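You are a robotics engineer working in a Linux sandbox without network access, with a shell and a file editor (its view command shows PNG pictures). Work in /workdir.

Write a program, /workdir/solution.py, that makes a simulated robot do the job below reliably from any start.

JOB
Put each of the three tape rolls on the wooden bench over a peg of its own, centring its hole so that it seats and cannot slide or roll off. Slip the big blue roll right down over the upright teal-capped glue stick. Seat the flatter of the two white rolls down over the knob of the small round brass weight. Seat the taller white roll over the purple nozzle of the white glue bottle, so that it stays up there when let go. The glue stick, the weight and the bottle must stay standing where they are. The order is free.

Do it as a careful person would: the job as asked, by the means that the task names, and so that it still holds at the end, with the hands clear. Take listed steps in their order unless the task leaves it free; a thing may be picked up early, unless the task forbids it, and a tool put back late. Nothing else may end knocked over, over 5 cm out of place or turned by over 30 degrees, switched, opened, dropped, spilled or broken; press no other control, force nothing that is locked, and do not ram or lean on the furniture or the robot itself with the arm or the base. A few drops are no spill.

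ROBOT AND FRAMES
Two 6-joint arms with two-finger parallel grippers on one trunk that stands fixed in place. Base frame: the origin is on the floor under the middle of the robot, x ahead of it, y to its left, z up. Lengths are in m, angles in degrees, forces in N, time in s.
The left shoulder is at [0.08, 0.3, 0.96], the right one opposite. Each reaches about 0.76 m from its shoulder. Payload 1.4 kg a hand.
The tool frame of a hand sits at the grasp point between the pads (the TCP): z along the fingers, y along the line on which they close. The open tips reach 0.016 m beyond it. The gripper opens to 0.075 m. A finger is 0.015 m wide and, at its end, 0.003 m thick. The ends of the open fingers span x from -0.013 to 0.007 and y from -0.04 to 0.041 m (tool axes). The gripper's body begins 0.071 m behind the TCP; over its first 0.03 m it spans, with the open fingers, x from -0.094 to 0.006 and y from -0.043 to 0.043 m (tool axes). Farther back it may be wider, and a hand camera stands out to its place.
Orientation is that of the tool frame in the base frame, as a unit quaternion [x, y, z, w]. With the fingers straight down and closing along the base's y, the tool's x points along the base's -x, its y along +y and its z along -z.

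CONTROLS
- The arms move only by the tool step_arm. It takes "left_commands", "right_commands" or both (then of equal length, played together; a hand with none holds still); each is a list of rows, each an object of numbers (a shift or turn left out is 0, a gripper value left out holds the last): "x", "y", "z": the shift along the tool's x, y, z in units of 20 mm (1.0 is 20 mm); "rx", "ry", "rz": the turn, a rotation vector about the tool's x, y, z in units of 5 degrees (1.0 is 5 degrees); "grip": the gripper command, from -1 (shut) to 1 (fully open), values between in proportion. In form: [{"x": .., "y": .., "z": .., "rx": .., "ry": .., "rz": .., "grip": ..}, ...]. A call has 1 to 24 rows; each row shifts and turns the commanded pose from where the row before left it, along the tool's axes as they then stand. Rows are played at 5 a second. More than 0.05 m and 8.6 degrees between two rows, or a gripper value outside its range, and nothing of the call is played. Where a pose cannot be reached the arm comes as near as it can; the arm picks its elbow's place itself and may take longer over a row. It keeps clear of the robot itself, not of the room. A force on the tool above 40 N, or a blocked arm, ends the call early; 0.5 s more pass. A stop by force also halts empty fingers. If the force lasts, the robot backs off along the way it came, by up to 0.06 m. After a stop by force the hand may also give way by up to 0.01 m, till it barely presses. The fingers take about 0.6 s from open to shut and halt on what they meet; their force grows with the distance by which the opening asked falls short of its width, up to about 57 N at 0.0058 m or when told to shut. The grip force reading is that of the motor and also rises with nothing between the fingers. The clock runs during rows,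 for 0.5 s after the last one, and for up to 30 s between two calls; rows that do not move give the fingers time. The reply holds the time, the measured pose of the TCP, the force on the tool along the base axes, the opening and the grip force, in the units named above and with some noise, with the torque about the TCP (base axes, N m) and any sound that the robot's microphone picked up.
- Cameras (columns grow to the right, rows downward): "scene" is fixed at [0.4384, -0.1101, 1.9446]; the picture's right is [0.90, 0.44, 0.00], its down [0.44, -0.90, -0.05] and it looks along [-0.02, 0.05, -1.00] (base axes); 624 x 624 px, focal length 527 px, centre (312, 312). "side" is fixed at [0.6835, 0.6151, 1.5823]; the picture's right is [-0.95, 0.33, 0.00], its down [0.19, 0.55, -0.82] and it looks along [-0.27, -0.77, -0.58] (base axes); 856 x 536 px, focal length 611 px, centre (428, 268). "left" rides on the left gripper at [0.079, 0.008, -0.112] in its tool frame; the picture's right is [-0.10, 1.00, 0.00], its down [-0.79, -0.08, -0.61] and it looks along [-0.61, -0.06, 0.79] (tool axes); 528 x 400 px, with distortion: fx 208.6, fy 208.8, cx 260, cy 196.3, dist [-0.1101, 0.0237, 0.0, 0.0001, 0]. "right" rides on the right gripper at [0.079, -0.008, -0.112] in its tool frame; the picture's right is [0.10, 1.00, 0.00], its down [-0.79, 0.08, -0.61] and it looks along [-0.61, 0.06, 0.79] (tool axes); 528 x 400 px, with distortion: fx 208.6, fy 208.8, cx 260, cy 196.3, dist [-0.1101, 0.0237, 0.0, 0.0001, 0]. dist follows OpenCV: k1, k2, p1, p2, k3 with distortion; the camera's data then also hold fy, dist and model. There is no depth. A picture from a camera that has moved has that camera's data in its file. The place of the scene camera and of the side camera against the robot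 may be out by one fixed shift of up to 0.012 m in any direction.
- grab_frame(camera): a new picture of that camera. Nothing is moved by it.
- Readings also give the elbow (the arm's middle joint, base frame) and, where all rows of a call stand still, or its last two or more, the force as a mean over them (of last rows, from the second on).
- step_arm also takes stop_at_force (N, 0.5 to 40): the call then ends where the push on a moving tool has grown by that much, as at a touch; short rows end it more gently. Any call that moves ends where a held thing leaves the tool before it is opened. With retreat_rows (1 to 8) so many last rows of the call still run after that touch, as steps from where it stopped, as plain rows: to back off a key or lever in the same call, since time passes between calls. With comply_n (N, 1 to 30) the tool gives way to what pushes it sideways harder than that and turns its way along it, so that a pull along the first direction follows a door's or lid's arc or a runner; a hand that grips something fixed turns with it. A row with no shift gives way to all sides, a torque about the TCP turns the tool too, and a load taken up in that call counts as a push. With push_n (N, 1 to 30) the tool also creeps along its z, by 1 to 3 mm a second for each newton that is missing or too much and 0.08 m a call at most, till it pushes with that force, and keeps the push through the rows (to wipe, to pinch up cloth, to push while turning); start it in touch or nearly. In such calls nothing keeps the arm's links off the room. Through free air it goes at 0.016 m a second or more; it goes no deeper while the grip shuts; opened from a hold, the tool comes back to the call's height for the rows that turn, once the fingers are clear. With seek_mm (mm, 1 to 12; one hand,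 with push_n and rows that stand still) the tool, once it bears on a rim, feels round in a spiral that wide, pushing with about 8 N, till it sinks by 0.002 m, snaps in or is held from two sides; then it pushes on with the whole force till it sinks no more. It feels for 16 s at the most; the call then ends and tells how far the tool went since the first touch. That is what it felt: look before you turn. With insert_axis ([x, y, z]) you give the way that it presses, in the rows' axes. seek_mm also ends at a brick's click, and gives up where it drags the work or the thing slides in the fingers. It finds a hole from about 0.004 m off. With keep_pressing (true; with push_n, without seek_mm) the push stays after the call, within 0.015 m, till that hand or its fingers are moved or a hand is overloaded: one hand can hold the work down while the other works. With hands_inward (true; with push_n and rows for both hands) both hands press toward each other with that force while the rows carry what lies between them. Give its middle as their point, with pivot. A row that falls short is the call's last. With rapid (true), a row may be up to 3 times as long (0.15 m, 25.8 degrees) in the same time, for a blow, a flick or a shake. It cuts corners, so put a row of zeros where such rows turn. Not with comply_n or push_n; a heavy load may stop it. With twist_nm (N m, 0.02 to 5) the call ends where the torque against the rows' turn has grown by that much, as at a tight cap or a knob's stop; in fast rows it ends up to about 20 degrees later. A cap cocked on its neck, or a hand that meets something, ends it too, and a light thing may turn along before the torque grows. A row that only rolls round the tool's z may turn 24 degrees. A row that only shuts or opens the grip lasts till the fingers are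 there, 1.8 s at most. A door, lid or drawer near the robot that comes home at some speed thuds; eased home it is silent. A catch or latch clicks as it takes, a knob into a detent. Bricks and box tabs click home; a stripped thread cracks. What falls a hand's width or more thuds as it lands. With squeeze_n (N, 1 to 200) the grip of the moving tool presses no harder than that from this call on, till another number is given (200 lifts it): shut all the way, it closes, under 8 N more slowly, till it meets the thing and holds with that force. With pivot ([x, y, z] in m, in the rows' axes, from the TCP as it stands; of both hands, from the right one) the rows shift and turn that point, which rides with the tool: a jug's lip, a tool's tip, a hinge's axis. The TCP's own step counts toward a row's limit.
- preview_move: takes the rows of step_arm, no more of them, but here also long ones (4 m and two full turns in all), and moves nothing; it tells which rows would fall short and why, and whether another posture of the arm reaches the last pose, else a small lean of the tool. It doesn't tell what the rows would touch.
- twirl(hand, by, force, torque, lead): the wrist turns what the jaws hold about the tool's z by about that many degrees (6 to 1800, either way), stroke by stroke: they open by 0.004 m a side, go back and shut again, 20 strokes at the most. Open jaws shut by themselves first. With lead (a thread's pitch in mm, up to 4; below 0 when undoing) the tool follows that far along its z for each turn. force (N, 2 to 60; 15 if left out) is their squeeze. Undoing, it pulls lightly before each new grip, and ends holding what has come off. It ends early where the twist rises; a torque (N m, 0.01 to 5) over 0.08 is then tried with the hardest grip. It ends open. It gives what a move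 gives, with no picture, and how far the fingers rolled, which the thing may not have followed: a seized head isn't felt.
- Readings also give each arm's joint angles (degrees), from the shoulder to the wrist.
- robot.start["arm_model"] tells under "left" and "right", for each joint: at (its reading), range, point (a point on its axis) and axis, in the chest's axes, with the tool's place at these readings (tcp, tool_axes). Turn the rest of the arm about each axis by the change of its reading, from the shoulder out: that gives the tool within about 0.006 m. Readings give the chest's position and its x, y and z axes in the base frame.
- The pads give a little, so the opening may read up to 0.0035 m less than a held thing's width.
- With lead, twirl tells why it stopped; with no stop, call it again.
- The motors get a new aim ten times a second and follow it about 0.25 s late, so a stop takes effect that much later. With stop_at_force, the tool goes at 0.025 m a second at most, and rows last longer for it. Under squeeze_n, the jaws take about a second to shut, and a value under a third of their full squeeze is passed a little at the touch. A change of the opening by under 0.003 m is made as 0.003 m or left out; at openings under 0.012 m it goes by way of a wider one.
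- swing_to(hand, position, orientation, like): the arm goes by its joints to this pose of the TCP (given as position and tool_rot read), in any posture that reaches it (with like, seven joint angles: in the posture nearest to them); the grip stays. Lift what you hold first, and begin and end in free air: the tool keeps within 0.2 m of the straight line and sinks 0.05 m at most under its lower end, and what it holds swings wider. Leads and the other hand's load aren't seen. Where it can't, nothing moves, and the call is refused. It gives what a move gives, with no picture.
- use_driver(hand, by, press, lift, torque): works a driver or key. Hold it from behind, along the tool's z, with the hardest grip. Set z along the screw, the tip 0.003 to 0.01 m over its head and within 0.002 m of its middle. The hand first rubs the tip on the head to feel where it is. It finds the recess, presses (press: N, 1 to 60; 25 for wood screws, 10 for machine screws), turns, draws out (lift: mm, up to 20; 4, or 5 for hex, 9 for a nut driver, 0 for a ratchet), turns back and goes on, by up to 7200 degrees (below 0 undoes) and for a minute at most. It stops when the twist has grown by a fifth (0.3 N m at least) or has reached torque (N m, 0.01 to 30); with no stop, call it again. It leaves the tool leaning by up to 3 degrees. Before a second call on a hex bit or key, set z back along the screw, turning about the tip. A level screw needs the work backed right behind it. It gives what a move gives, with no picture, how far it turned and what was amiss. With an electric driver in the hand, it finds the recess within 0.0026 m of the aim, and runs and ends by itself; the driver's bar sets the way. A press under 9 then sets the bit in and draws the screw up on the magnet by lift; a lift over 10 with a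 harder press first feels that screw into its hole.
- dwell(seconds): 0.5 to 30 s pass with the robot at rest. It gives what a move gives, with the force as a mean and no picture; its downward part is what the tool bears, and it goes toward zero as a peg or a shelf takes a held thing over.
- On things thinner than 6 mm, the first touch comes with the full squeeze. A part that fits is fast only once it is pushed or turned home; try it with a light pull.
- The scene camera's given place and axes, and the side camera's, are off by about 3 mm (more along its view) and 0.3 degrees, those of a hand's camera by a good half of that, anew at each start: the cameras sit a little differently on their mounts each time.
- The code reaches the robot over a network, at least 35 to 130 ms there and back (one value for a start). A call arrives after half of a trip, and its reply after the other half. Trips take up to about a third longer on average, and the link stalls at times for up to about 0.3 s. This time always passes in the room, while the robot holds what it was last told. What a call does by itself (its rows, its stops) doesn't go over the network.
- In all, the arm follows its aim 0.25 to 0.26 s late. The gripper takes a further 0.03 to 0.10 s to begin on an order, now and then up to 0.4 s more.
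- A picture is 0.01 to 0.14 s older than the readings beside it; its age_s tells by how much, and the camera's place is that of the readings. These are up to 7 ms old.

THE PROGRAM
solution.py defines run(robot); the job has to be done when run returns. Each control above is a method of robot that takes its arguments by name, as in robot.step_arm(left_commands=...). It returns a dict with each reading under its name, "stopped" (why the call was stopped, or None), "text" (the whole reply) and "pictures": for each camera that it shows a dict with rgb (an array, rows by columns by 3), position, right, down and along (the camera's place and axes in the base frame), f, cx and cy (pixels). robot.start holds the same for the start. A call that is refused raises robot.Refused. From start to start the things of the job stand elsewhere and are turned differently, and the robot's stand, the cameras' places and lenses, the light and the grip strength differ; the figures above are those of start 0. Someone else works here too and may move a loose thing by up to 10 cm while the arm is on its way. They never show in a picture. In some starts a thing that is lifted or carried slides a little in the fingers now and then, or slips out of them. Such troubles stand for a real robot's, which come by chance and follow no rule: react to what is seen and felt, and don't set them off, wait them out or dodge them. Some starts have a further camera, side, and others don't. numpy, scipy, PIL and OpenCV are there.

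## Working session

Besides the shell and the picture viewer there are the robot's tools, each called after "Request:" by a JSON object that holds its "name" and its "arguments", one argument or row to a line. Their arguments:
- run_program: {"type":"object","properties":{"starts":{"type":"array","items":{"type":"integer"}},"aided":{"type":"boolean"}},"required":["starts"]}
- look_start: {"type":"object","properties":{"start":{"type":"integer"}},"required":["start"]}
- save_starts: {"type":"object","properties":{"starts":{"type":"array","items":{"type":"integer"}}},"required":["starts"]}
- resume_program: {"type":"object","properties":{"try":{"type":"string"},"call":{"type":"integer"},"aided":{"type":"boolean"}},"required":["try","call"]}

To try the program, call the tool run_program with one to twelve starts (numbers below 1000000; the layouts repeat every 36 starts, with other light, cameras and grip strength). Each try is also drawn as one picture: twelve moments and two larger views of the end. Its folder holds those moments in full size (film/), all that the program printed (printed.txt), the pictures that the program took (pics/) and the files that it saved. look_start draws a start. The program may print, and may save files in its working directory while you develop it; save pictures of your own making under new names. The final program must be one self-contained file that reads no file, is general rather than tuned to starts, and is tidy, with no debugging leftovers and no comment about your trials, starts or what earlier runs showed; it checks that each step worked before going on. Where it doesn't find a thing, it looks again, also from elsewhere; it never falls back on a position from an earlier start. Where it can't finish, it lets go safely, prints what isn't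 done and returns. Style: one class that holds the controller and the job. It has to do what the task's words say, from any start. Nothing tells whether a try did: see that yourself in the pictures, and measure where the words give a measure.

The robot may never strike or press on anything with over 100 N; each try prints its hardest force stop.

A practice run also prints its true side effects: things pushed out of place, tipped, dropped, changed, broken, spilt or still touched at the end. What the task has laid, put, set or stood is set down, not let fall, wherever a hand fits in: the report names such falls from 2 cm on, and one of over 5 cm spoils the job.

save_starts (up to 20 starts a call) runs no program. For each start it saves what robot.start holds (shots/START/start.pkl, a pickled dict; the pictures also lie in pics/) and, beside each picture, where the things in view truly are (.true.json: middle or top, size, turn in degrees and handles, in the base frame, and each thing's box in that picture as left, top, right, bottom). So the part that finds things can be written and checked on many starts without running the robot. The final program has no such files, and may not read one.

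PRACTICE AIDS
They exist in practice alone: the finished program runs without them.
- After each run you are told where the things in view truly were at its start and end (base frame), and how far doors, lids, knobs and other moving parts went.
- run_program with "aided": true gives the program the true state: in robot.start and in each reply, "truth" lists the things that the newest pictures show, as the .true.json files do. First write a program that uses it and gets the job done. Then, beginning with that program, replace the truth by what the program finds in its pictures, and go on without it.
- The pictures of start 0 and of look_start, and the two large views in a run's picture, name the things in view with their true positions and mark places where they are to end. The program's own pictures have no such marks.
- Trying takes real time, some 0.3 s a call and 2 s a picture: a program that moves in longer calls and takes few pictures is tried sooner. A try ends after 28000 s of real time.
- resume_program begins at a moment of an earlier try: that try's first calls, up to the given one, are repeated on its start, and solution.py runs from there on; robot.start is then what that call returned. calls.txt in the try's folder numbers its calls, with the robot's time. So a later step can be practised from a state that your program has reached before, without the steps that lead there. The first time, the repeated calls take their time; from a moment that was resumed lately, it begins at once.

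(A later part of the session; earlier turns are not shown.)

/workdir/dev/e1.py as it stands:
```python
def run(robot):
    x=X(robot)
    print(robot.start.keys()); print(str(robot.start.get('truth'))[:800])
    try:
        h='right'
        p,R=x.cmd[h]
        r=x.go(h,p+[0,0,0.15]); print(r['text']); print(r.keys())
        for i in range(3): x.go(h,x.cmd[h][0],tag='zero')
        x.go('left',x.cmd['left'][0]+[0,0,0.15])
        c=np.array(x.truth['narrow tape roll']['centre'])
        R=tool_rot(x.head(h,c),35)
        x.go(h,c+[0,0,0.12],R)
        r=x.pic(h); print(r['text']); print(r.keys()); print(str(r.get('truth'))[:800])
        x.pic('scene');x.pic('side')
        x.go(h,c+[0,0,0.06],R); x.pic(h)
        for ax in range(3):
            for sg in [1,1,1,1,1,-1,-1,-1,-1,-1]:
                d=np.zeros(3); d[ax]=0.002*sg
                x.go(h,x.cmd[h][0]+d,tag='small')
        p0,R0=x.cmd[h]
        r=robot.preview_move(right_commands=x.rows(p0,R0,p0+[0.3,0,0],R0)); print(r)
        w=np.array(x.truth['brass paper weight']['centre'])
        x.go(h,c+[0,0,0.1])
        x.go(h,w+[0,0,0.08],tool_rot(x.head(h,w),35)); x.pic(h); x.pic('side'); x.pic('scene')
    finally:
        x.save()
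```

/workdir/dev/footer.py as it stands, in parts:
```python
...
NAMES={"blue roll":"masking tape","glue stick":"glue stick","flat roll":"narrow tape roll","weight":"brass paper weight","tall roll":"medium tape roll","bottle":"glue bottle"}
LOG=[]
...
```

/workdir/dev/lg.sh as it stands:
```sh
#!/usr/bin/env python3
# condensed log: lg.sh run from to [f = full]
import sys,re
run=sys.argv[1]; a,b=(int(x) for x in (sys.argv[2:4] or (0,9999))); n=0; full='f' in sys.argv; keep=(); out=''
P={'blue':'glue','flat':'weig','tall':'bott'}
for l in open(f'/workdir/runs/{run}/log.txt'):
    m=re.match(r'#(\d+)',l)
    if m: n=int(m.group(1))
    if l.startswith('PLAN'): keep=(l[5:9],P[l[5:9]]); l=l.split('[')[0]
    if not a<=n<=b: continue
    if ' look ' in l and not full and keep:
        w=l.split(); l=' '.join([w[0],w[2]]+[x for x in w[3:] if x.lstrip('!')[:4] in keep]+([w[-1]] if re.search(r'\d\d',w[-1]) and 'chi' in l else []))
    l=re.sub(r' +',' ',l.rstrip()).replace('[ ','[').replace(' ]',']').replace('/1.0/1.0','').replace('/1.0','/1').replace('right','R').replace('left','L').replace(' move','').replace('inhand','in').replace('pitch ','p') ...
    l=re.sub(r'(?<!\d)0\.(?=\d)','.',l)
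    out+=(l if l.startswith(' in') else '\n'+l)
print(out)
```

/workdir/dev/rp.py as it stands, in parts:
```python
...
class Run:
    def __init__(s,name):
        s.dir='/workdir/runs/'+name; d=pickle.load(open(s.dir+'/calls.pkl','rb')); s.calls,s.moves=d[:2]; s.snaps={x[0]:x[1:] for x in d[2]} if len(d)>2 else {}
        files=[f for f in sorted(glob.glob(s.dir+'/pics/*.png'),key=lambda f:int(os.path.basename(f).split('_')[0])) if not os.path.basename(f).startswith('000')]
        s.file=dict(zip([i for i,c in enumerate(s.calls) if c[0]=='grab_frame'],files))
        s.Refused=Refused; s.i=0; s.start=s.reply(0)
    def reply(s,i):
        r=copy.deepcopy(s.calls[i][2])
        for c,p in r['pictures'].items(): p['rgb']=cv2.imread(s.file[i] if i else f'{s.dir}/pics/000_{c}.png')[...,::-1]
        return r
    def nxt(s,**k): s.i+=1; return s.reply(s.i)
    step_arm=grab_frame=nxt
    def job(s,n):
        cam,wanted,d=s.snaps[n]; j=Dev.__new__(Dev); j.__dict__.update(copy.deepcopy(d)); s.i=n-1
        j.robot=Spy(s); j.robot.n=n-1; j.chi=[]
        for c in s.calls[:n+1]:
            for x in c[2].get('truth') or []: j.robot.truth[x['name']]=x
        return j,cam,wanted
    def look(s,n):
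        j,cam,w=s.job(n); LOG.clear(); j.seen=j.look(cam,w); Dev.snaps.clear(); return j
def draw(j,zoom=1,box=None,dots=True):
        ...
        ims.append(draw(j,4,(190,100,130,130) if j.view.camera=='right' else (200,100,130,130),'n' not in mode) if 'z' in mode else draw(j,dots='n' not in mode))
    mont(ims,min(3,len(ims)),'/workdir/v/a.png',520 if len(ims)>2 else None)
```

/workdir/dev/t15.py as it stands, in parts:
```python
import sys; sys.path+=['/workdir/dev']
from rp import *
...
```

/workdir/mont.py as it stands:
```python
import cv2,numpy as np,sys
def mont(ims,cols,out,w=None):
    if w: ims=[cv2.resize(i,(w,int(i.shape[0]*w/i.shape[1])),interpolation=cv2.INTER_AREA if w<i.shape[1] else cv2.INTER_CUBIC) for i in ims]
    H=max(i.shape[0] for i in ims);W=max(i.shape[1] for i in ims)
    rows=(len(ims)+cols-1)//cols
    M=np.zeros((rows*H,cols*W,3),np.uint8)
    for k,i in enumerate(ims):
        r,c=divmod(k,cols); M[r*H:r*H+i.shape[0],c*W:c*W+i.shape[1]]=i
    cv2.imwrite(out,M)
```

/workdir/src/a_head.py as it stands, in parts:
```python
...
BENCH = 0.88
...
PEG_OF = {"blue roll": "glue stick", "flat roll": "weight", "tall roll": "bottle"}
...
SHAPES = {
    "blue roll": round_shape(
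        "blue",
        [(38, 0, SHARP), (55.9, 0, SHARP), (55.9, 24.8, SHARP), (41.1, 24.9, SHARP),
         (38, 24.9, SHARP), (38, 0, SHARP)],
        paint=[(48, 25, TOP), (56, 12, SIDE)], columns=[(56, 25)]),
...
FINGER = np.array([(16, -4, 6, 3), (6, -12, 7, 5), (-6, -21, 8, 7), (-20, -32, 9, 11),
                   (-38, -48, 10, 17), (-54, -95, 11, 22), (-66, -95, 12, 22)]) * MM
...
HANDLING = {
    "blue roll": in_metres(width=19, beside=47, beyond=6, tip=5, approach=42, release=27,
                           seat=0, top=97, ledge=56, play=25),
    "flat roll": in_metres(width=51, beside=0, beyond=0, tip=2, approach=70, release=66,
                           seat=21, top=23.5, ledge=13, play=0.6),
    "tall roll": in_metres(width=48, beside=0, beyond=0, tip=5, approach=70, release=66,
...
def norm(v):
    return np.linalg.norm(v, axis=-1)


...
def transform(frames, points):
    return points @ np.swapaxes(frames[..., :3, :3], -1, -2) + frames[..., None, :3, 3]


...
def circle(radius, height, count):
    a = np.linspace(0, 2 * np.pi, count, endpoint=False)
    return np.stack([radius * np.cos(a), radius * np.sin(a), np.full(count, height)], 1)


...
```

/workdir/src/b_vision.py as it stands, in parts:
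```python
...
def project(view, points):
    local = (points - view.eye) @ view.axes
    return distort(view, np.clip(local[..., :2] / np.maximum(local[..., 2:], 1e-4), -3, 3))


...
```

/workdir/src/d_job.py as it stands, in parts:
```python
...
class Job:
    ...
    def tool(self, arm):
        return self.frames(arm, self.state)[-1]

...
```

```bash
cd /workdir && dev/lg.sh 011_start10 46 160 | grep -v '^#[0-9]* [LR] [0-9]' | cut -c1-140 | head -70
```

```text
#46 L blue:.78/1/.8
#48 grip L {'grip': -1.0} .0189
#50 L glue:.90/.9/.4 blue:.10/.6/.8 in [15.5 46. 12.6] p51.1 s-.9 t2.1 rel [-21.9 3.2 22.] err [9. 3.3 -.4] [6.6 4.4 .6]
STEP seat
#51 scene
#52 side
#53 L glue:.96/.9/.4 blue:.09/.6/.7 in [15.5 46. 12.6] p51.0 s-.9 t2.1 rel [-22. 3.2 22.2] err [9. 4.4 -.3] [6.7 4.5 .5]
#55 L glue:.81/.9/.8 blue:.12/.6/.8 in [15.5 44.8 12.4] p51.0 s-.9 t3.0 rel [-17.7 -2.7 119.5] err [8.5 4.5 0.] [7.6 4.5 .5]
#57 L glue:.81/.9/.8 blue:.14/.6/.8 in [15.7 45.8 12.5] p51.1 s-1.0 t3.3 rel [-16.1 -.2 111.2] err [8.1 3.8 .7] [7.6 4.4 .5]
#63 grip L {'grip': -.28} .0269
#65 L blue:.98/.9/.3 glue:.88/.8/.7
STEP park
#67 scene blue:.83/1/.9 glue:.75/.9/1
PLAN flat roll L cost 14.7 p42 heading -32 .7s
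STEP pick
#68 grip L {'grip': .8666666666666669} .07
#70 L flat:.74 weig:.93
#72 L flat:.72 weig:.94
#74 L flat:.67 weig:.74/1/.9
#77 grip L {'grip': -1.0} .0508
#79 L weig:.79/1/.4 flat:.21/.7/.9 in [7.5 -.4 17.1] p43.3 s-1.1 t1.8 rel [-87.9 29.5 32.] err [7.1 2.4 .4] [7.9 2. -.5]
STEP seat
#80 scene weig:.85/.9/1
#82 L weig:.79/1/.7 flat:.23/.8/.9 in [7.5 -.6 17.2] p43.2 s-.5 t6.0 rel [-61.4 26.7 52.8] err [7.1 2.1 .2] [8. 2. -.5]
#84 L weig:.86 flat:.28/.6/.9 in [7.4 .2 17.2] p43.1 s-.0 t10.1 rel [-5.5 3.7 64.9] err [7.6 2.3 .2] [8. 2.1 -.5]
#87 L weig:.88/1/.9 flat:.30/.7/.9 in [7.6 -.3 17.] p43.0 s-.6 t10.1 rel [-4.5 3.8 52.] err [7.6 2.4 .3] [8. 2.1 -.5]
#89 L weig:.79/1/.9 flat:.29/.7/.9 in [7.8 -.6 17.6] p41.8 s-.5 t11.1 rel [-5.1 1.1 50.3] err [6.9 2.8 -.4] [8. 2.2 -.5]
#91 L weig:.82/1/.9 flat:.33/.7/.9 in [7.6 -1.9 17.1] p42.0 s-.3 t10.2 rel [-5.4 2.7 52.2] err [7.7 2.4 -.4] [8. 2.2 -.5]
#100 grip L {'grip': .7600000000000002} .0658
#102 L !flat:.24/.7/.9 weig:.73/.7/.6
STEP park
#105 scene flat:.85
#106 sflat:.84/1/.9 weig:.96/1/.5 36,6,1,1,2,0,0
PLAN flat roll L cost 7.9 p48 heading -30 .8s
STEP pick
#107 grip L {'grip': .8666666666666669} .0699
#110 L flat:.75/.9/.9 weig:.89/1/.7
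#112 L flat:.63/1/.8 weig:.87/1/.7 3,1,5,2,1,10,5
#114 L flat:.65/1/.9 weig:.76/1/.7
#119 grip L {'grip': -1.0} .0508
#121 L !weig:.57/1/.7 flat:.35/.5/.9 in [5.8 -1.3 15.] p46.7 s.0 t4.2 rel [-15.4 8.9 27.6] err [8.4 2.1 .1] [19.4 -4.6 -2.4]
STEP seat
#122 scene
#123 side
#124 L !weig:.54/1/.7 flat:.33/.5/.9 in [5.7 -1. 15.] p46.8 s.0 t4.4 rel [-15.2 9.2 27.5] err [8.6 2.3 0.] [19.4 -5.6 -2.4]
#125 R !weig:.22/.6/.5
FAILED seat
STEP lift
STEP put_back
#127 L !weig:.16/.8/.8 flat:.38/.5/.9 1,1,0,13,6 in [7.4 -1.3 12.9] p47.5 s.4 t6.9 rel [-22.8 12.3 57.2] err [5.2 2.4 .6] [24.4 -7.6 -31.4]
#129 L !weig:.39/.9/1 flat:.22/.7/.9 in [5.7 -.6 15.] p46.5 s.3 t4.6 rel [10.8 -5.1 80.7] err [7.7 2.5 .2] [16.4 -8.6 -.4]
#131 L weig:.73/1/.9 flat:.31/.8/.8 0,60,8,2,2,7,15 in [6.1 -.4 15.3] p47.3 s.4 t2.1 rel [12.7 -11.4 46.6] err [8.9 2.8 .1] [9.3 1. -.4]
#133 grip L {'grip': .7600000000000002} .0658
STEP park
#137 scene flat:.19/.6/.8 weig:.83/.6/.7
PLAN flat roll L cost 30.1 p51 heading -51 .7s
STEP pick
#138 grip L {'grip': .8666666666666669} .0699
#141 L !weig:.28/.0/.6 !flat:.15/.1/.6 14
FAILED pick
STEP lift
STEP park
#145 scene weig:.70/.8/1 flat:.93/1/.8
PLAN flat roll L cost 29.9 p51 heading -51 .8s
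STEP pick
#146 grip L {'grip': .8666666666666669} .0699
#149 L !weig:.29/.0/.6 !flat:.23/.0/.8 172
FAILED pick
STEP lift
```

```bash
cd /workdir && cat > dev/sh.py <<'EOF'
import sys; sys.path+=['/workdir/dev']
from rp import *
ims=[]; mode=sys.argv[1]
for a in sys.argv[2:]:
    if '_' in a: r=Run(a.replace('_','_start')); continue
    j=r.look(int(a))
    if 'v' in mode: print(' '.join(' '.join(LOG).split()))
    box=(185,90,150,150) if 'z' in mode else (110,50,300,200) if 'm' in mode else None
    ims.append(draw(j,3 if 'z' in mode else 2 if 'm' in mode else 1,box,'n' not in mode))
mont(ims,min(len(ims),4 if 'z' in mode else 3),'/workdir/v/a.png',400 if 'z' in mode else 528)
EOF
python3 dev/sh.py m 011_5 11 25 31 011_15 77 79 84 91 101 011_10 102; dev/lg.sh 011_start10 90 101 | cut -c1-60;  python3 - <<'EOF'
import sys; sys.path+=['/workdir/dev']
from rp import *
r=Run('011_start10')
for n in list(range(90,105))+list(range(115,122)):
    t={x['name']:x for x in r.calls[n][2].get('truth') or []}
    a,b=t.get('narrow tape roll'),t.get('brass paper weight')
    if a and b: print(n,(np.array(a['centre'])-b['centre']+[0,0,.016])*1e3,a['tilt'],b['centre'][:2],end=';')
EOF
```

```text
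#90 L 1 [-.2 1.5 1.5] off [-.4 .2 -.2]
#91 L weig:.82/1/.9 flat:.33/.7/.9 in [7.6 -1.9 17.1] p42.0 
#92 L 8 [6.9 .3 -17.7] off [-.9 -1.3 5.4]
#93 L 3 [2.4 0. -13.4] off [.3 1.1 12.9]
#94 L 2 [0. -.8 -13.9] off [0. 0. 13.]
#95 L 2 [.3 -0. -13.7] off [.3 -.9 13.4]
#96 L 2 [-0. .9 -13.9] off [.3 .1 13.2]
#97 L 2 [-.1 -.1 -13.8] off [.4 -0. 13.3]
#98 L 2 [-.1 0. -13.8] off [.5 .1 13.1]
#99 L 2 [-.3 -.2 -13.7] off [.6 -.3 13.3]
#100 grip L {'grip': .7600000000000002} .0658
#101 L 8 [0. 0. 58.5] off [.3 -0. -3.3]
90 [-6.  3. 52.] 10 [0.553, 0.008];91 [-6.  3. 52.] 10 [0.553, 0.008];92 [ 0.  0. 39.] 10 [0.553, 0.008];93 [ 0.  0. 38.] 3 [0.553, 0.008];94 [ 0.  0. 38.] 3 [0.553, 0.008];95 [ 1.  0. 38.] 3 [0.553, 0.008];96 [ 1.  0. 38.] 2 [0.553, 0.008];97 [ 1.  0. 38.] 2 [0.553, 0.008];98 [ 1.  0. 38.] 2 [0.553, 0.008];99 [ 0.  0. 38.] 2 [0.554, 0.008];100 [-2.  1. 21.] 0 [0.554, 0.008];101 [-2.  1. 21.] 0 [0.554, 0.008];102 [-2.  1. 21.] 0 [0.554, 0.008];103 [-2.  1. 21.] 0 [0.554, 0.008];104 [-2.  1. 21.] 0 [0.554, 0.008];115 [-2.  1. 21.] 0 [0.554, 0.008];116 [-2.  1. 21.] 0 [0.554, 0.008];117 [-2.  1. 21.] 0 [0.554, 0.008];118 [-2.  1. 21.] 0 [0.554, 0.008];119 [-2.  0. 21.] 0 [0.554, 0.008];120 [-4.  2. 25.] 5 [0.542, 0.014];121 [-4.  2. 25.] 5 [0.542, 0.014];
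```

View /workdir/v/a.png

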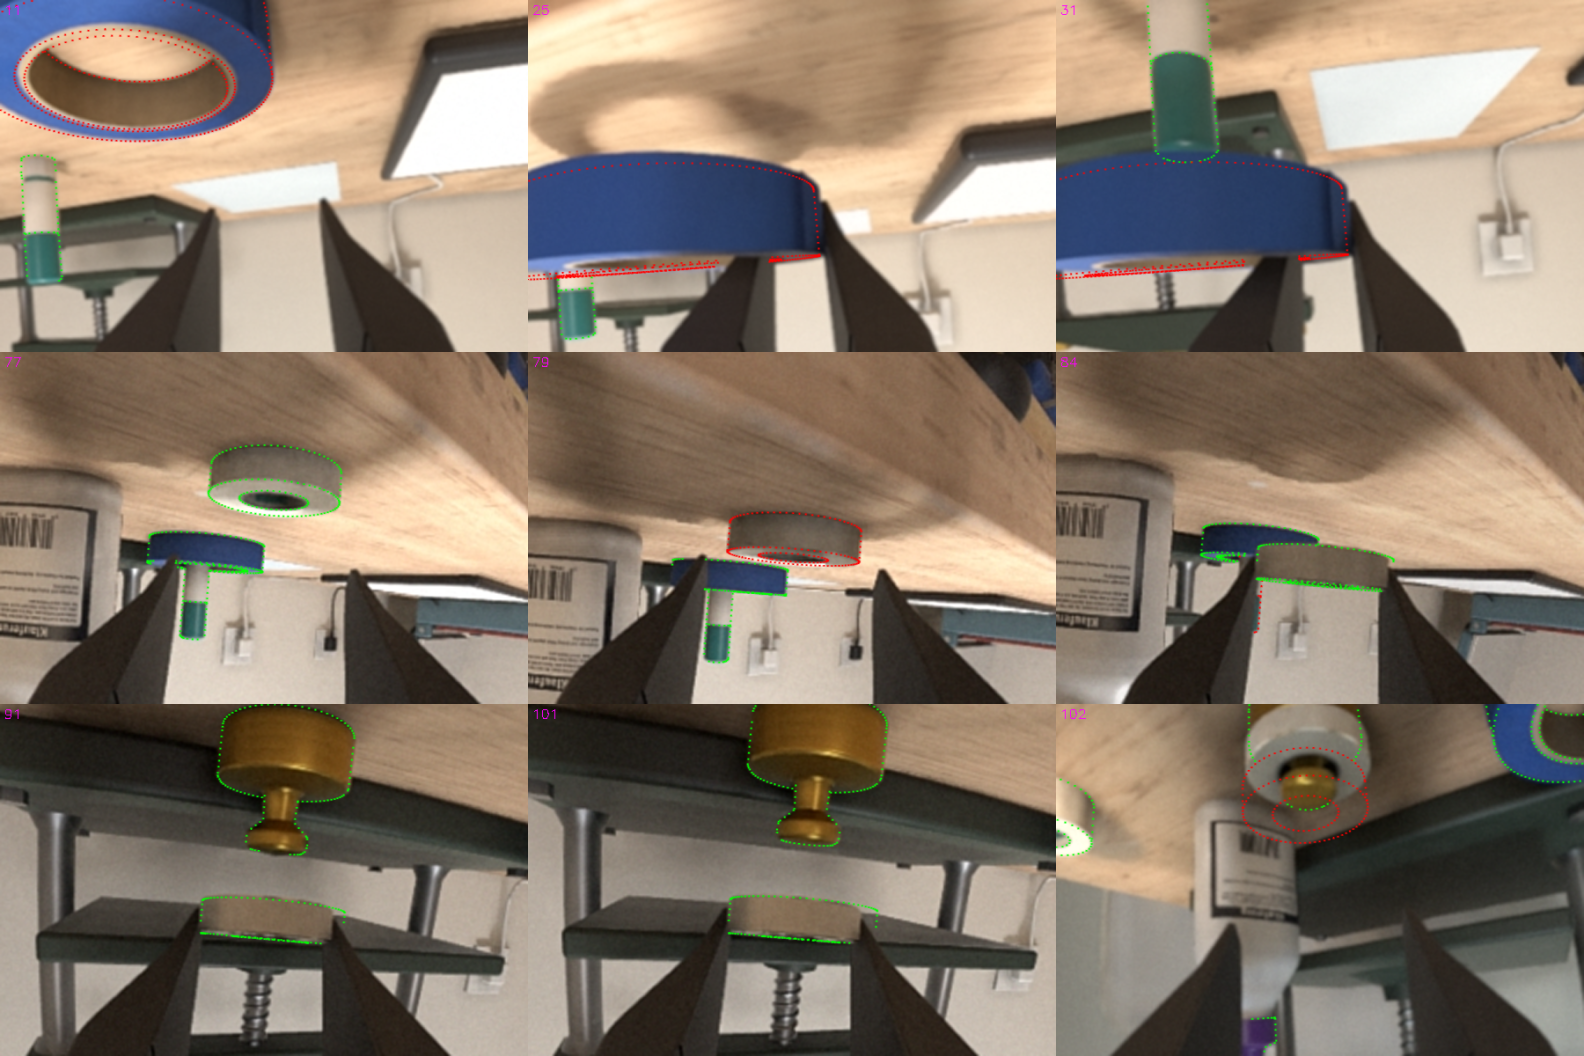

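```bash
cd /workdir && cat > dev/rel.py <<'EOF'
import sys; sys.path+=['/workdir/dev']
from rp import *
roll=sys.argv[1]+' roll'
for d in sorted(sum((glob.glob('/workdir/runs/'+a+'*') for a in sys.argv[2:]),[])):
    r=Run(os.path.basename(d)); o=[]; prev=None; last=None; h=HANDLING[roll]
    for n,(fn,k,c) in enumerate(r.calls):
        t={x['name']:x for x in c.get('truth') or []}
        if fn=='step_arm' and NAMES[roll] in t and NAMES[PEG_OF[roll]] in t:
            a,b=t[NAMES[roll]],t[NAMES[PEG_OF[roll]]]; e=(np.array(a['centre'])-b['centre'])*1e3; z=(a['centre'][2]-BENCH-SHAPES[roll].height/2)*1e3
            rows=k.get('left_commands') or k['right_commands']; g='grip' in rows[0]
            if norm(e[:2])<h.play*1e3+9 and z<(h.seat+h.top)*1e3+11:
                s='%.0f,%.0f,%.0f/%d%s'%(e[0],e[1],z,a['tilt'],'' if prev is None or prev==b['centre'] else '*'); prev=b['centre']
                if s!=last: o.append(('G' if g else '')+('#%d:'%n if g or not o else '')+s)
                last=s.rstrip('*')
    print(d[-7:],' '.join(o).replace('-0','0'),'ry',(a['yaw']-b['yaw'])%360,'wy',b['yaw'])
EOF
python3 dev/rel.py flat 010 011 | cut -c1-330
```

```text
_start1 #23:-7,-3,53/11 -6,-3,50/11 -1,0,40/11 1,0,27/3 0,0,24/1 0,0,23/1 G#30:0,0,21/0 ry 181.0 wy -64.0
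start10 #50:-5,4,52/11 -3,5,53/10 -4,4,52/10 -5,3,49/11 -1,0,40/12 0,0,37/4 0,-1,25/3 0,-1,21/2 G#62:0,-1,21/0 ry 108.0 wy 107.0
_start3 #24:-6,-1,55/8 -6,-2,52/9 -6,-3,48/9 -5,-3,51/9 -1,0,40/10 0,0,30/2 0,0,26/0 1,0,24/0 G#34:1,0,21/0 ry 216.0 wy 133.0
_start4 #27:-6,0,53/11 -1,0,40/12 0,0,28/4 0,0,24/2 G#33:0,0,21/0 ry 41.0 wy 58.0
_start5 #68:-5,-3,52/10 -1,0,40/9 0,0,38/2 1,0,26/1 1,0,24/1 G#74:2,0,21/0 ry 63.0 wy 81.0
_start6 #24:-7,-2,51/10 -1,0,40/11 0,0,24/2 1,1,21/0 ry 266.0 wy 1.0
_start7 #53:-6,0,51/9 -1,0,39/10 0,1,24/1 1,1,21/0 ry 63.0 wy -130.0
_start9 #55:-7,-3,50/10 -1,0,40/11 0,0,38/3 1,0,25/2 1,0,26/1 G#61:1,0,21/0 ry 320.0 wy -5.0
start10 #86:-5,4,51/11 -5,1,50/11 -6,3,52/10 0,0,39/10 0,0,38/3 1,0,38/3 1,0,38/2 0,0,38/2* G#100:-2,1,21/0 G#119:-2,0,21/0 -4,2,27/5* ry 133.0 wy 110.0
start11 #92:-6,-4,52/9 -5,-3,53/9 0,0,37/9 0,0,22/0 1,1,24/1 G#99:1,0,21/0 ry 73.0 wy -173.0
start12 #55:-7,-2,50/9 -3,-3,54/10 -7,-3,49/9 -4,-3,52/10 -5,-3,51/9 -1,0,40/10 0,0,28/1 1,-1,24/0 0,-1,22/1 G#66:0,-1,21/0 ry 266.0 wy -23.0
start13 #87:-7,-4,51/9 -5,-3,52/10 -1,0,40/10 0,0,38/3 0,0,38/2 1,0,37/0 0,0,26/1 -1,-1,22/3 G#97:-1,-1,21/0 ry 299.0 wy -39.0
start14 #57:-8,-3,55/10 -6,-1,54/11 -5,-4,53/10 -5,-5,52/11 -5,-5,50/11 -6,-2,51/11 -1,0,40/11 0,0,25/1 1,1,23/3 G#70:1,1,21/0 ry 103.0 wy -136.0
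start15 #93:5,-1,53/12 6,-1,55/11 5,-2,55/11 2,-2,51/10 2,1,52/11 -1,2,49/10 -1,2,50/10 -3,4,51/11 3,7,53/12 3,8,53/12 2,7,55/12 0,5,55/11 -1,5,53/11 -6,1,51/8 -6,-3,52/8 0,0,39/9 0,0,37/1 1,0,37/1 1,0,37/0 0,0,36/1 0,0,26/1 0,0,26/2 G#204:0,0,23/5 ry 114.0 wy 30.0
start16 #57:-9,-2,50/10 -4,-1,55/11 -8,-2,49/10 -5,-1,55/11 -5,-2,52/11 -1,0,40/11 -1,0,24/2 0,-1,22/1 G#67:0,-1,21/0 ry 52.0 wy 135.0
start17 #26:-6,-4,49/9 -1,0,38/10* 0,1,27/2 1,1,23/0 1,0,21/0 ry 286.0 wy 168.0
start18 #56:-6,-5,52/9 -6,-5,51/9 -7,-5,51/9 0,0,39/10 1,0,38/2 1,0,38/1 0,0,37/1* -2,-1,22/1* G#66:-2,-1,21/0 ry 21.0 wy -16.0
start19 #57:-6,3,50/13 -1,0,41/12 0,0,37/5 0,-1,28/4 1,0,25/2 2,-1,24/3 G#64:1,-1,23/5 ry 338.0 wy 137.0
_start5 #112:-7,-3,51/9 -1,0,40/10 0,0,28/1 0,0,28/0 0,0,25/1 1,0,25/1 G#119:0,0,21/0 ry 62.0 wy 81.0
_start9 #60:-6,-3,53/9 -1,0,40/10* -1,0,24/1* 1,1,24/0 G#65:1,1,21/0 ry 319.0 wy -5.0
```

```bash
cd /workdir && cat > dev/t16.py <<'EOF'
import sys; sys.path+=['/workdir/dev']
from rp import *
ims=[]
for run,n in (('011_start15',6),('011_start15',7),('010_start3',7),('011_start5',17)):
    j=Run(run).look(n); v=j.view; arm=v.camera; T=j.tool(arm); op=j.hands[arm].opening
    x0,y0=165,135; im=draw(j,4,(x0,y0,200,100),False)
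    for s in (1,-1):
        for z,far,near,th in FINGER[:4]:
            for x,y,c in ((near,0,(0,255,0)),(near,th,(0,0,255)),(far,0,(255,0,0)),(far,th,(255,0,255))):
                p=project(v,transform(T,np.array([[x,s*(op/2+y),z]])))[0]
                cv2.circle(im,tuple(np.int32((p+.5-[x0,y0])*4)),2,c,-1)
    ims.append(im)
mont(ims,2,'/workdir/v/a.png',800)
EOF
python3 dev/t16.py
```

```text
(no output)
```

View /workdir/v/a.png

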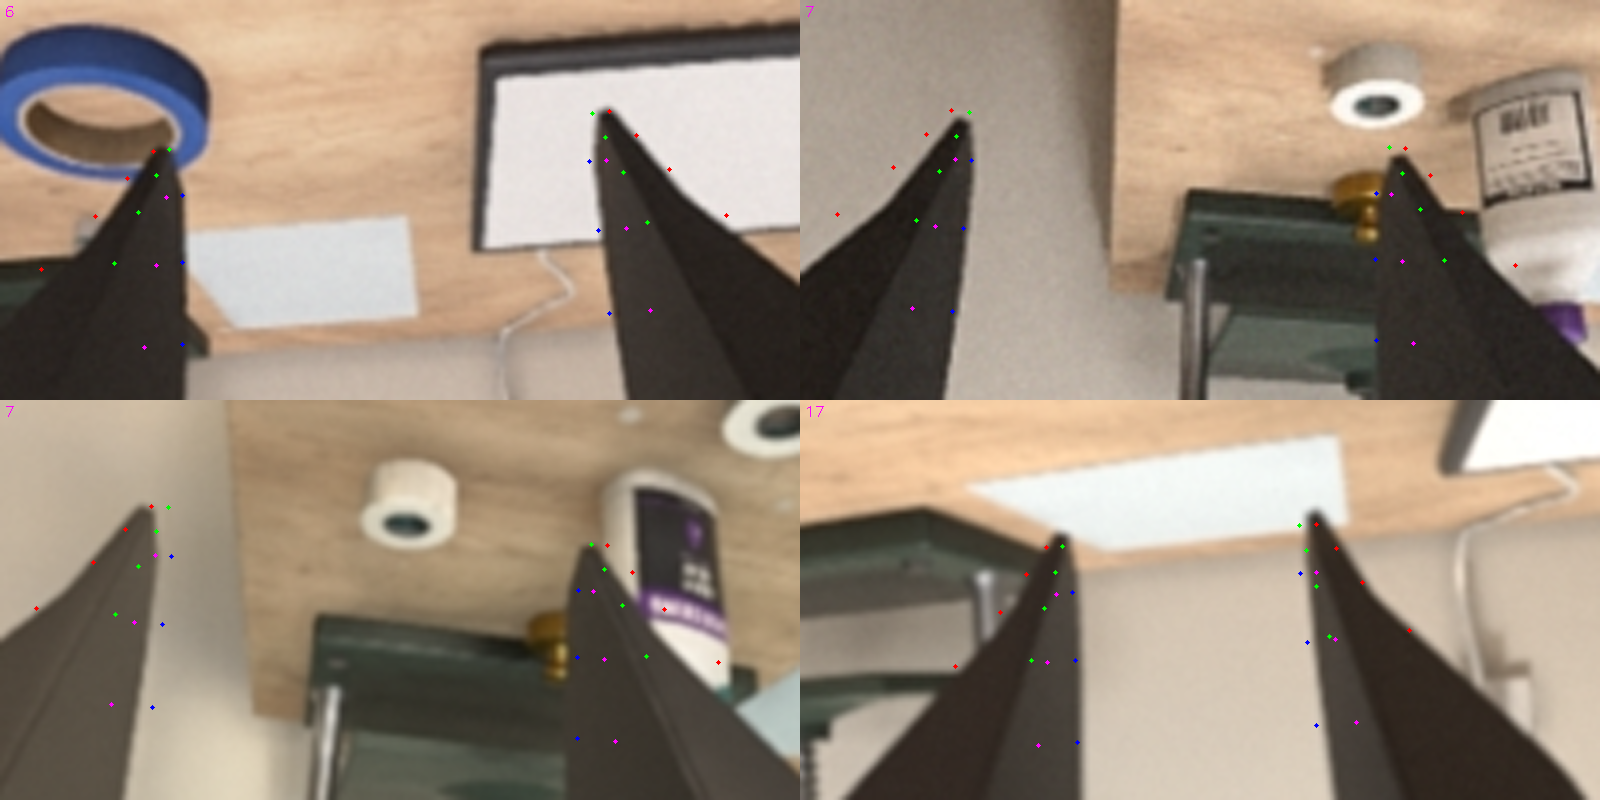

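```bash
cd /workdir && ls && wc -l src/* && cat src/a_head.py
```

```text
build.py
dev
mont.py
pics
reach.py
runs
shots
solution.py
src
src_v1
start0
tab.py
v
  217 src/a_head.py
  309 src/b_vision.py
  145 src/c_arm.py
  701 src/d_job.py
 1372 total
"""Puts three tape rolls over their pegs: a glue stick, a brass weight and a glue bottle.

Rolls and pegs are round, so each is found by fitting the outline of its profile to a picture.
One Kalman filter holds their places together with the errors of the arms and the cameras.
A roll is gripped with the hand pitched forward as far as the reach to its peg asks, and is
lowered in short steps while the hand's camera watches both the roll and the peg.
"""
from functools import lru_cache, partial
from itertools import permutations, product
from types import SimpleNamespace as Record

import cv2
import numpy as np
from scipy.spatial.transform import Rotation

MM = 0.001
DEG = np.pi / 180
AHEAD, LEFT, UP = np.eye(3)
BENCH = 0.88
ARMS = ("left", "right")
PEG_OF = {"blue roll": "glue stick", "flat roll": "weight", "tall roll": "bottle"}
THINGS = ("blue roll", "weight", "glue stick", "bottle", "tall roll", "flat roll")

SHARP, SMOOTH, FAINT = 1, 0, -1
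SIDE, TOP = 0, 1


def in_metres(**lengths):
    return Record(**{name: length * MM for name, length in lengths.items()})


def round_shape(colour, profile, paint, columns, body=None):
    """A solid of revolution, given in mm as (radius, height) pairs.

    profile: its section, with how each corner shows. paint: circles that bear its colour.
    columns: cylinders that enclose it. body: section of a part that only hides other things.
    """
    profile = np.array(profile, float) * [MM, MM, 1]
    solids = [profile] + ([np.array(body) * MM] if body else [])
    return Record(colour=colour, profile=profile, solids=solids, columns=np.array(columns) * MM,
                  paint=np.array(paint) * [MM, MM, 1], radius=profile[:, 0].max(),
                  height=profile[:, 1].max())


SHAPES = {
    "blue roll": round_shape(
        "blue",
        [(38, 0, SHARP), (55.9, 0, SHARP), (55.9, 24.8, SHARP), (41.1, 24.9, SHARP),
         (38, 24.9, SHARP), (38, 0, SHARP)],
        paint=[(48, 25, TOP), (56, 12, SIDE)], columns=[(56, 25)]),
    "flat roll": round_shape(
        "white",
        [(12.5, 0, FAINT), (25.9, 0, SHARP), (26, 11.7, SHARP), (13.8, 11.8, SHARP),
         (12.5, 11.8, FAINT), (12.5, 0, FAINT)],
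        paint=[(20, 12, TOP), (26, 6, SIDE)], columns=[(26, 12.5)]),
    "tall roll": round_shape(
        "white",
        [(12.4, 0, FAINT), (24.4, 0, SHARP), (24.7, 24.3, SHARP), (13, 24.4, SHARP),
         (12.4, 24.4, FAINT), (12.4, 0, FAINT)],
        paint=[(19, 24.6, TOP), (25, 7, SIDE), (25, 18, SIDE)], columns=[(25, 25)]),
    "weight": round_shape(
        "brass",
        [(0, 0, SMOOTH), (24.4, 0, SMOOTH), (24.4, 1.6, SMOOTH), (24.6, 17.8, SMOOTH),
         (23.8, 18.9, SMOOTH), (6.4, 22.4, SMOOTH), (6, 31.9, SMOOTH), (11.5, 36.9, SMOOTH),
         (11.9, 40.2, SMOOTH), (11.2, 42.2, SMOOTH), (10, 43.1, SMOOTH), (0, 44, SMOOTH)],
        paint=[(17, 20.5, TOP), (6, 43.7, TOP), (24.6, 10, SIDE), (11.9, 39, SIDE)],
        columns=[(25, 21), (12, 44)]),
    "glue stick": round_shape(
        "teal",
        [(0, 0, SMOOTH), (12, 0, SMOOTH), (12.6, 11.8, SMOOTH), (12.1, 14.2, SMOOTH),
         (12.2, 59.1, SHARP), (12.4, 94.1, SMOOTH), (10.7, 96, SMOOTH), (9.2, 96.6, SMOOTH),
         (0, 96.8, SMOOTH)],
        paint=[(7, 97, TOP), (12.4, 68, SIDE), (12.5, 85, SIDE)], columns=[(12.5, 97)]),
    "bottle": round_shape(
        "purple",
        [(0, 133, SMOOTH), (14.4, 132.9, SHARP), (14.3, 147.7, SMOOTH), (7.3, 150.4, SMOOTH),
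         (3.3, 174.5, SMOOTH), (0, 175, SMOOTH)],
        paint=[(9, 150, TOP), (14.5, 140, SIDE), (5.6, 162, SIDE)],
        columns=[(33, 110), (24, 125), (15, 150), (7, 175)],
        body=[(0, 0), (32, 0), (32, 103), (13, 128), (13, 132), (0, 132)]),
}

# The screw press as boxes about its middle: half depth, half width, height.
PRESS = np.array([(112, 175, 24), (103, 140, 100), (28, 172, 245), (20, 152, 360)]) * MM
PRESS_TO_BENCH_EDGE = 0.455

# A finger in the tool frame: z, its two edges along x, and its thickness there.
FINGER = np.array([(16, -4, 6, 3), (6, -12, 7, 5), (-6, -21, 8, 7), (-20, -32, 9, 11),
                   (-38, -48, 10, 17), (-54, -95, 11, 22), (-66, -95, 12, 22)]) * MM
FULL_OPENING = 0.075
PAD = np.array([1, 0, 10]) * MM
SQUEEZE = 25

# How each roll is handled, in mm. width: what the fingers close on; beside, beyond: where the
# pads are from its axis; tip: height of the fingertips over its underside; approach, release:
# the openings; seat: its height on the peg; top: how far the peg stands out over that;
# ledge: the radius that it rests on; play: its room round the peg.
HANDLING = {
    "blue roll": in_metres(width=19, beside=47, beyond=6, tip=5, approach=42, release=27,
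                           seat=0, top=97, ledge=56, play=25),
    "flat roll": in_metres(width=51, beside=0, beyond=0, tip=2, approach=70, release=66,
                           seat=21, top=23.5, ledge=13, play=0.6),
    "tall roll": in_metres(width=48, beside=0, beyond=0, tip=5, approach=70, release=66,
                           seat=150, top=25, ledge=14, play=5),
}
ENTRY_LEAN = {"blue roll": 0, "flat roll": 10 * DEG, "tall roll": 0}
HEADROOM = 0.02

SHOULDER = {"left": np.array([0.06, 0.3, 0.96]), "right": np.array([0.06, -0.3, 0.96])}
JOINT_AXES = (UP, LEFT, LEFT, LEFT, AHEAD, UP)
LINKS = np.array([(20, 0, 0), (0, 0, 264), (0, 0, 252.24), (0, 0, 74), (0, 0, 0),
                  (44, 0, 166.3)]) * MM
JOINT_LIMITS = np.array([(-140, 140), (-86, 116), (9, 159), (-72, 99), (-86, 86),
                         (-116, 116)]) * DEG
JOINT_SLACK = np.array([0.22, 0.78, 0.55, 0.42, 0.28, 0.22]) * DEG
LEAST_STEP = np.array([0.05, 0.05, 0.07, 0.1, 0.2, 0.4]) * DEG

# What the filter estimates, with the standard deviations that it starts from.
CAMERA_ERRORS = {"shift": [8 * MM] * 3, "turn": [0.3 * DEG] * 3}
ARM_ERRORS = {"shift": [1.5 * MM] * 3, "turn": [0.25 * DEG] * 3, "base": [10 * MM] * 3,
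              "joints": np.array([0.7, 0.9, 0.9, 3.5, 2.5, 2.5]) * DEG,
              "sag": np.array([0, 2, 2, 4, 0, 0]) * DEG,
              "wobble": np.array([0.1, 0.1, 0.2, 0.2, 0.15, 0.15]) * DEG, "drift": [0.5 * MM] * 3}


# ---------------------------------------------------------------- geometry

def norm(v):
    return np.linalg.norm(v, axis=-1)


def unit(v):
    return v / np.maximum(norm(v), 1e-12)[..., None]


def turn(vector):
    matrices = Rotation.from_rotvec(np.reshape(vector, (-1, 3))).as_matrix()
    return matrices.reshape(*np.shape(vector), 3)


def turn_about(axis, angles):
    return turn(np.multiply.outer(angles, axis))


def turn_of(matrix):
    return Rotation.from_matrix(matrix).as_rotvec()


def tilt_to(axis):
    """The shortest rotation that takes the vertical to this axis."""
    return turn(unit(np.cross(UP, axis)) * tilt_of(axis))


def tilt_of(axis):
    return np.arccos(np.clip(axis[2], -1, 1))


def pose(position=(0, 0, 0), rotation=np.eye(3)):
    shape = np.broadcast_shapes(np.shape(position)[:-1], np.shape(rotation)[:-2])
    frames = np.tile(np.eye(4), (*shape, 1, 1))
    frames[..., :3, :3], frames[..., :3, 3] = rotation, position
    return frames


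def swivel(axis, angles):
    return pose(rotation=turn_about(axis, angles))


def transform(frames, points):
    return points @ np.swapaxes(frames[..., :3, :3], -1, -2) + frames[..., None, :3, 3]


def straight_path(start, end, stride):
    """Poses from start to end, at most a stride apart and closer together near the ends."""
    shift, twist = (end - start)[:3, 3], turn_of(end[:3, :3] @ start[:3, :3].T)
    count = int(1.5 * max(norm(shift) / stride, norm(twist) / (5 * DEG))) + 1
    share = np.arange(1, count + 1)[:, None] / count
    share = share * share * (3 - 2 * share)
    return pose(start[:3, 3] + share * shift, turn(share * twist) @ start[:3, :3])


def circle(radius, height, count):
    a = np.linspace(0, 2 * np.pi, count, endpoint=False)
    return np.stack([radius * np.cos(a), radius * np.sin(a), np.full(count, height)], 1)


def grid(*axes):
    return np.stack(np.meshgrid(*axes, indexing="ij"), -1).reshape(-1, len(axes))


def placed(name, foot, axis=UP):
    """A thing at a pose: the middle of its underside and the direction of its axis."""
    return Record(name=name, shape=SHAPES[name], foot=np.array(foot, float), axis=np.array(axis))


def hides(thing, eye, points):
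    """Which of the points the thing hides from the eye."""
    frame = tilt_to(thing.axis)
    start = (points - thing.foot) @ frame
    ray = unit(eye - points) @ frame
    hit = np.zeros(len(points), bool)
    for solid in thing.shape.solids:
        r0, z0 = solid[:-1, 0], solid[:-1, 1]
        dr, dz = np.diff(solid[:, 0]), np.diff(solid[:, 1])
        dz = np.where(np.abs(dz) < 1e-5, 1e-5, dz)
        radius, slope = r0 + dr / dz * (start[:, 2:] - z0), dr / dz * ray[:, 2:]
        a = (ray[:, :2] ** 2).sum(1)[:, None] - slope ** 2
        b = (ray[:, :2] * start[:, :2]).sum(1)[:, None] - radius * slope
        root = b * b - a * ((start[:, :2] ** 2).sum(1)[:, None] - radius ** 2)
        for sign in (-1, 1):
            t = (sign * np.sqrt(np.maximum(root, 0)) - b) / np.where(a == 0, 1e-12, a)
            share = (start[:, 2:] + t * ray[:, 2:] - z0) / dz
            hit |= ((root > 0) & (t > 0.6 * MM) & (t < norm(eye - points)[:, None])
                    & (share >= 0) & (share <= 1)).any(1)
    return hit
```

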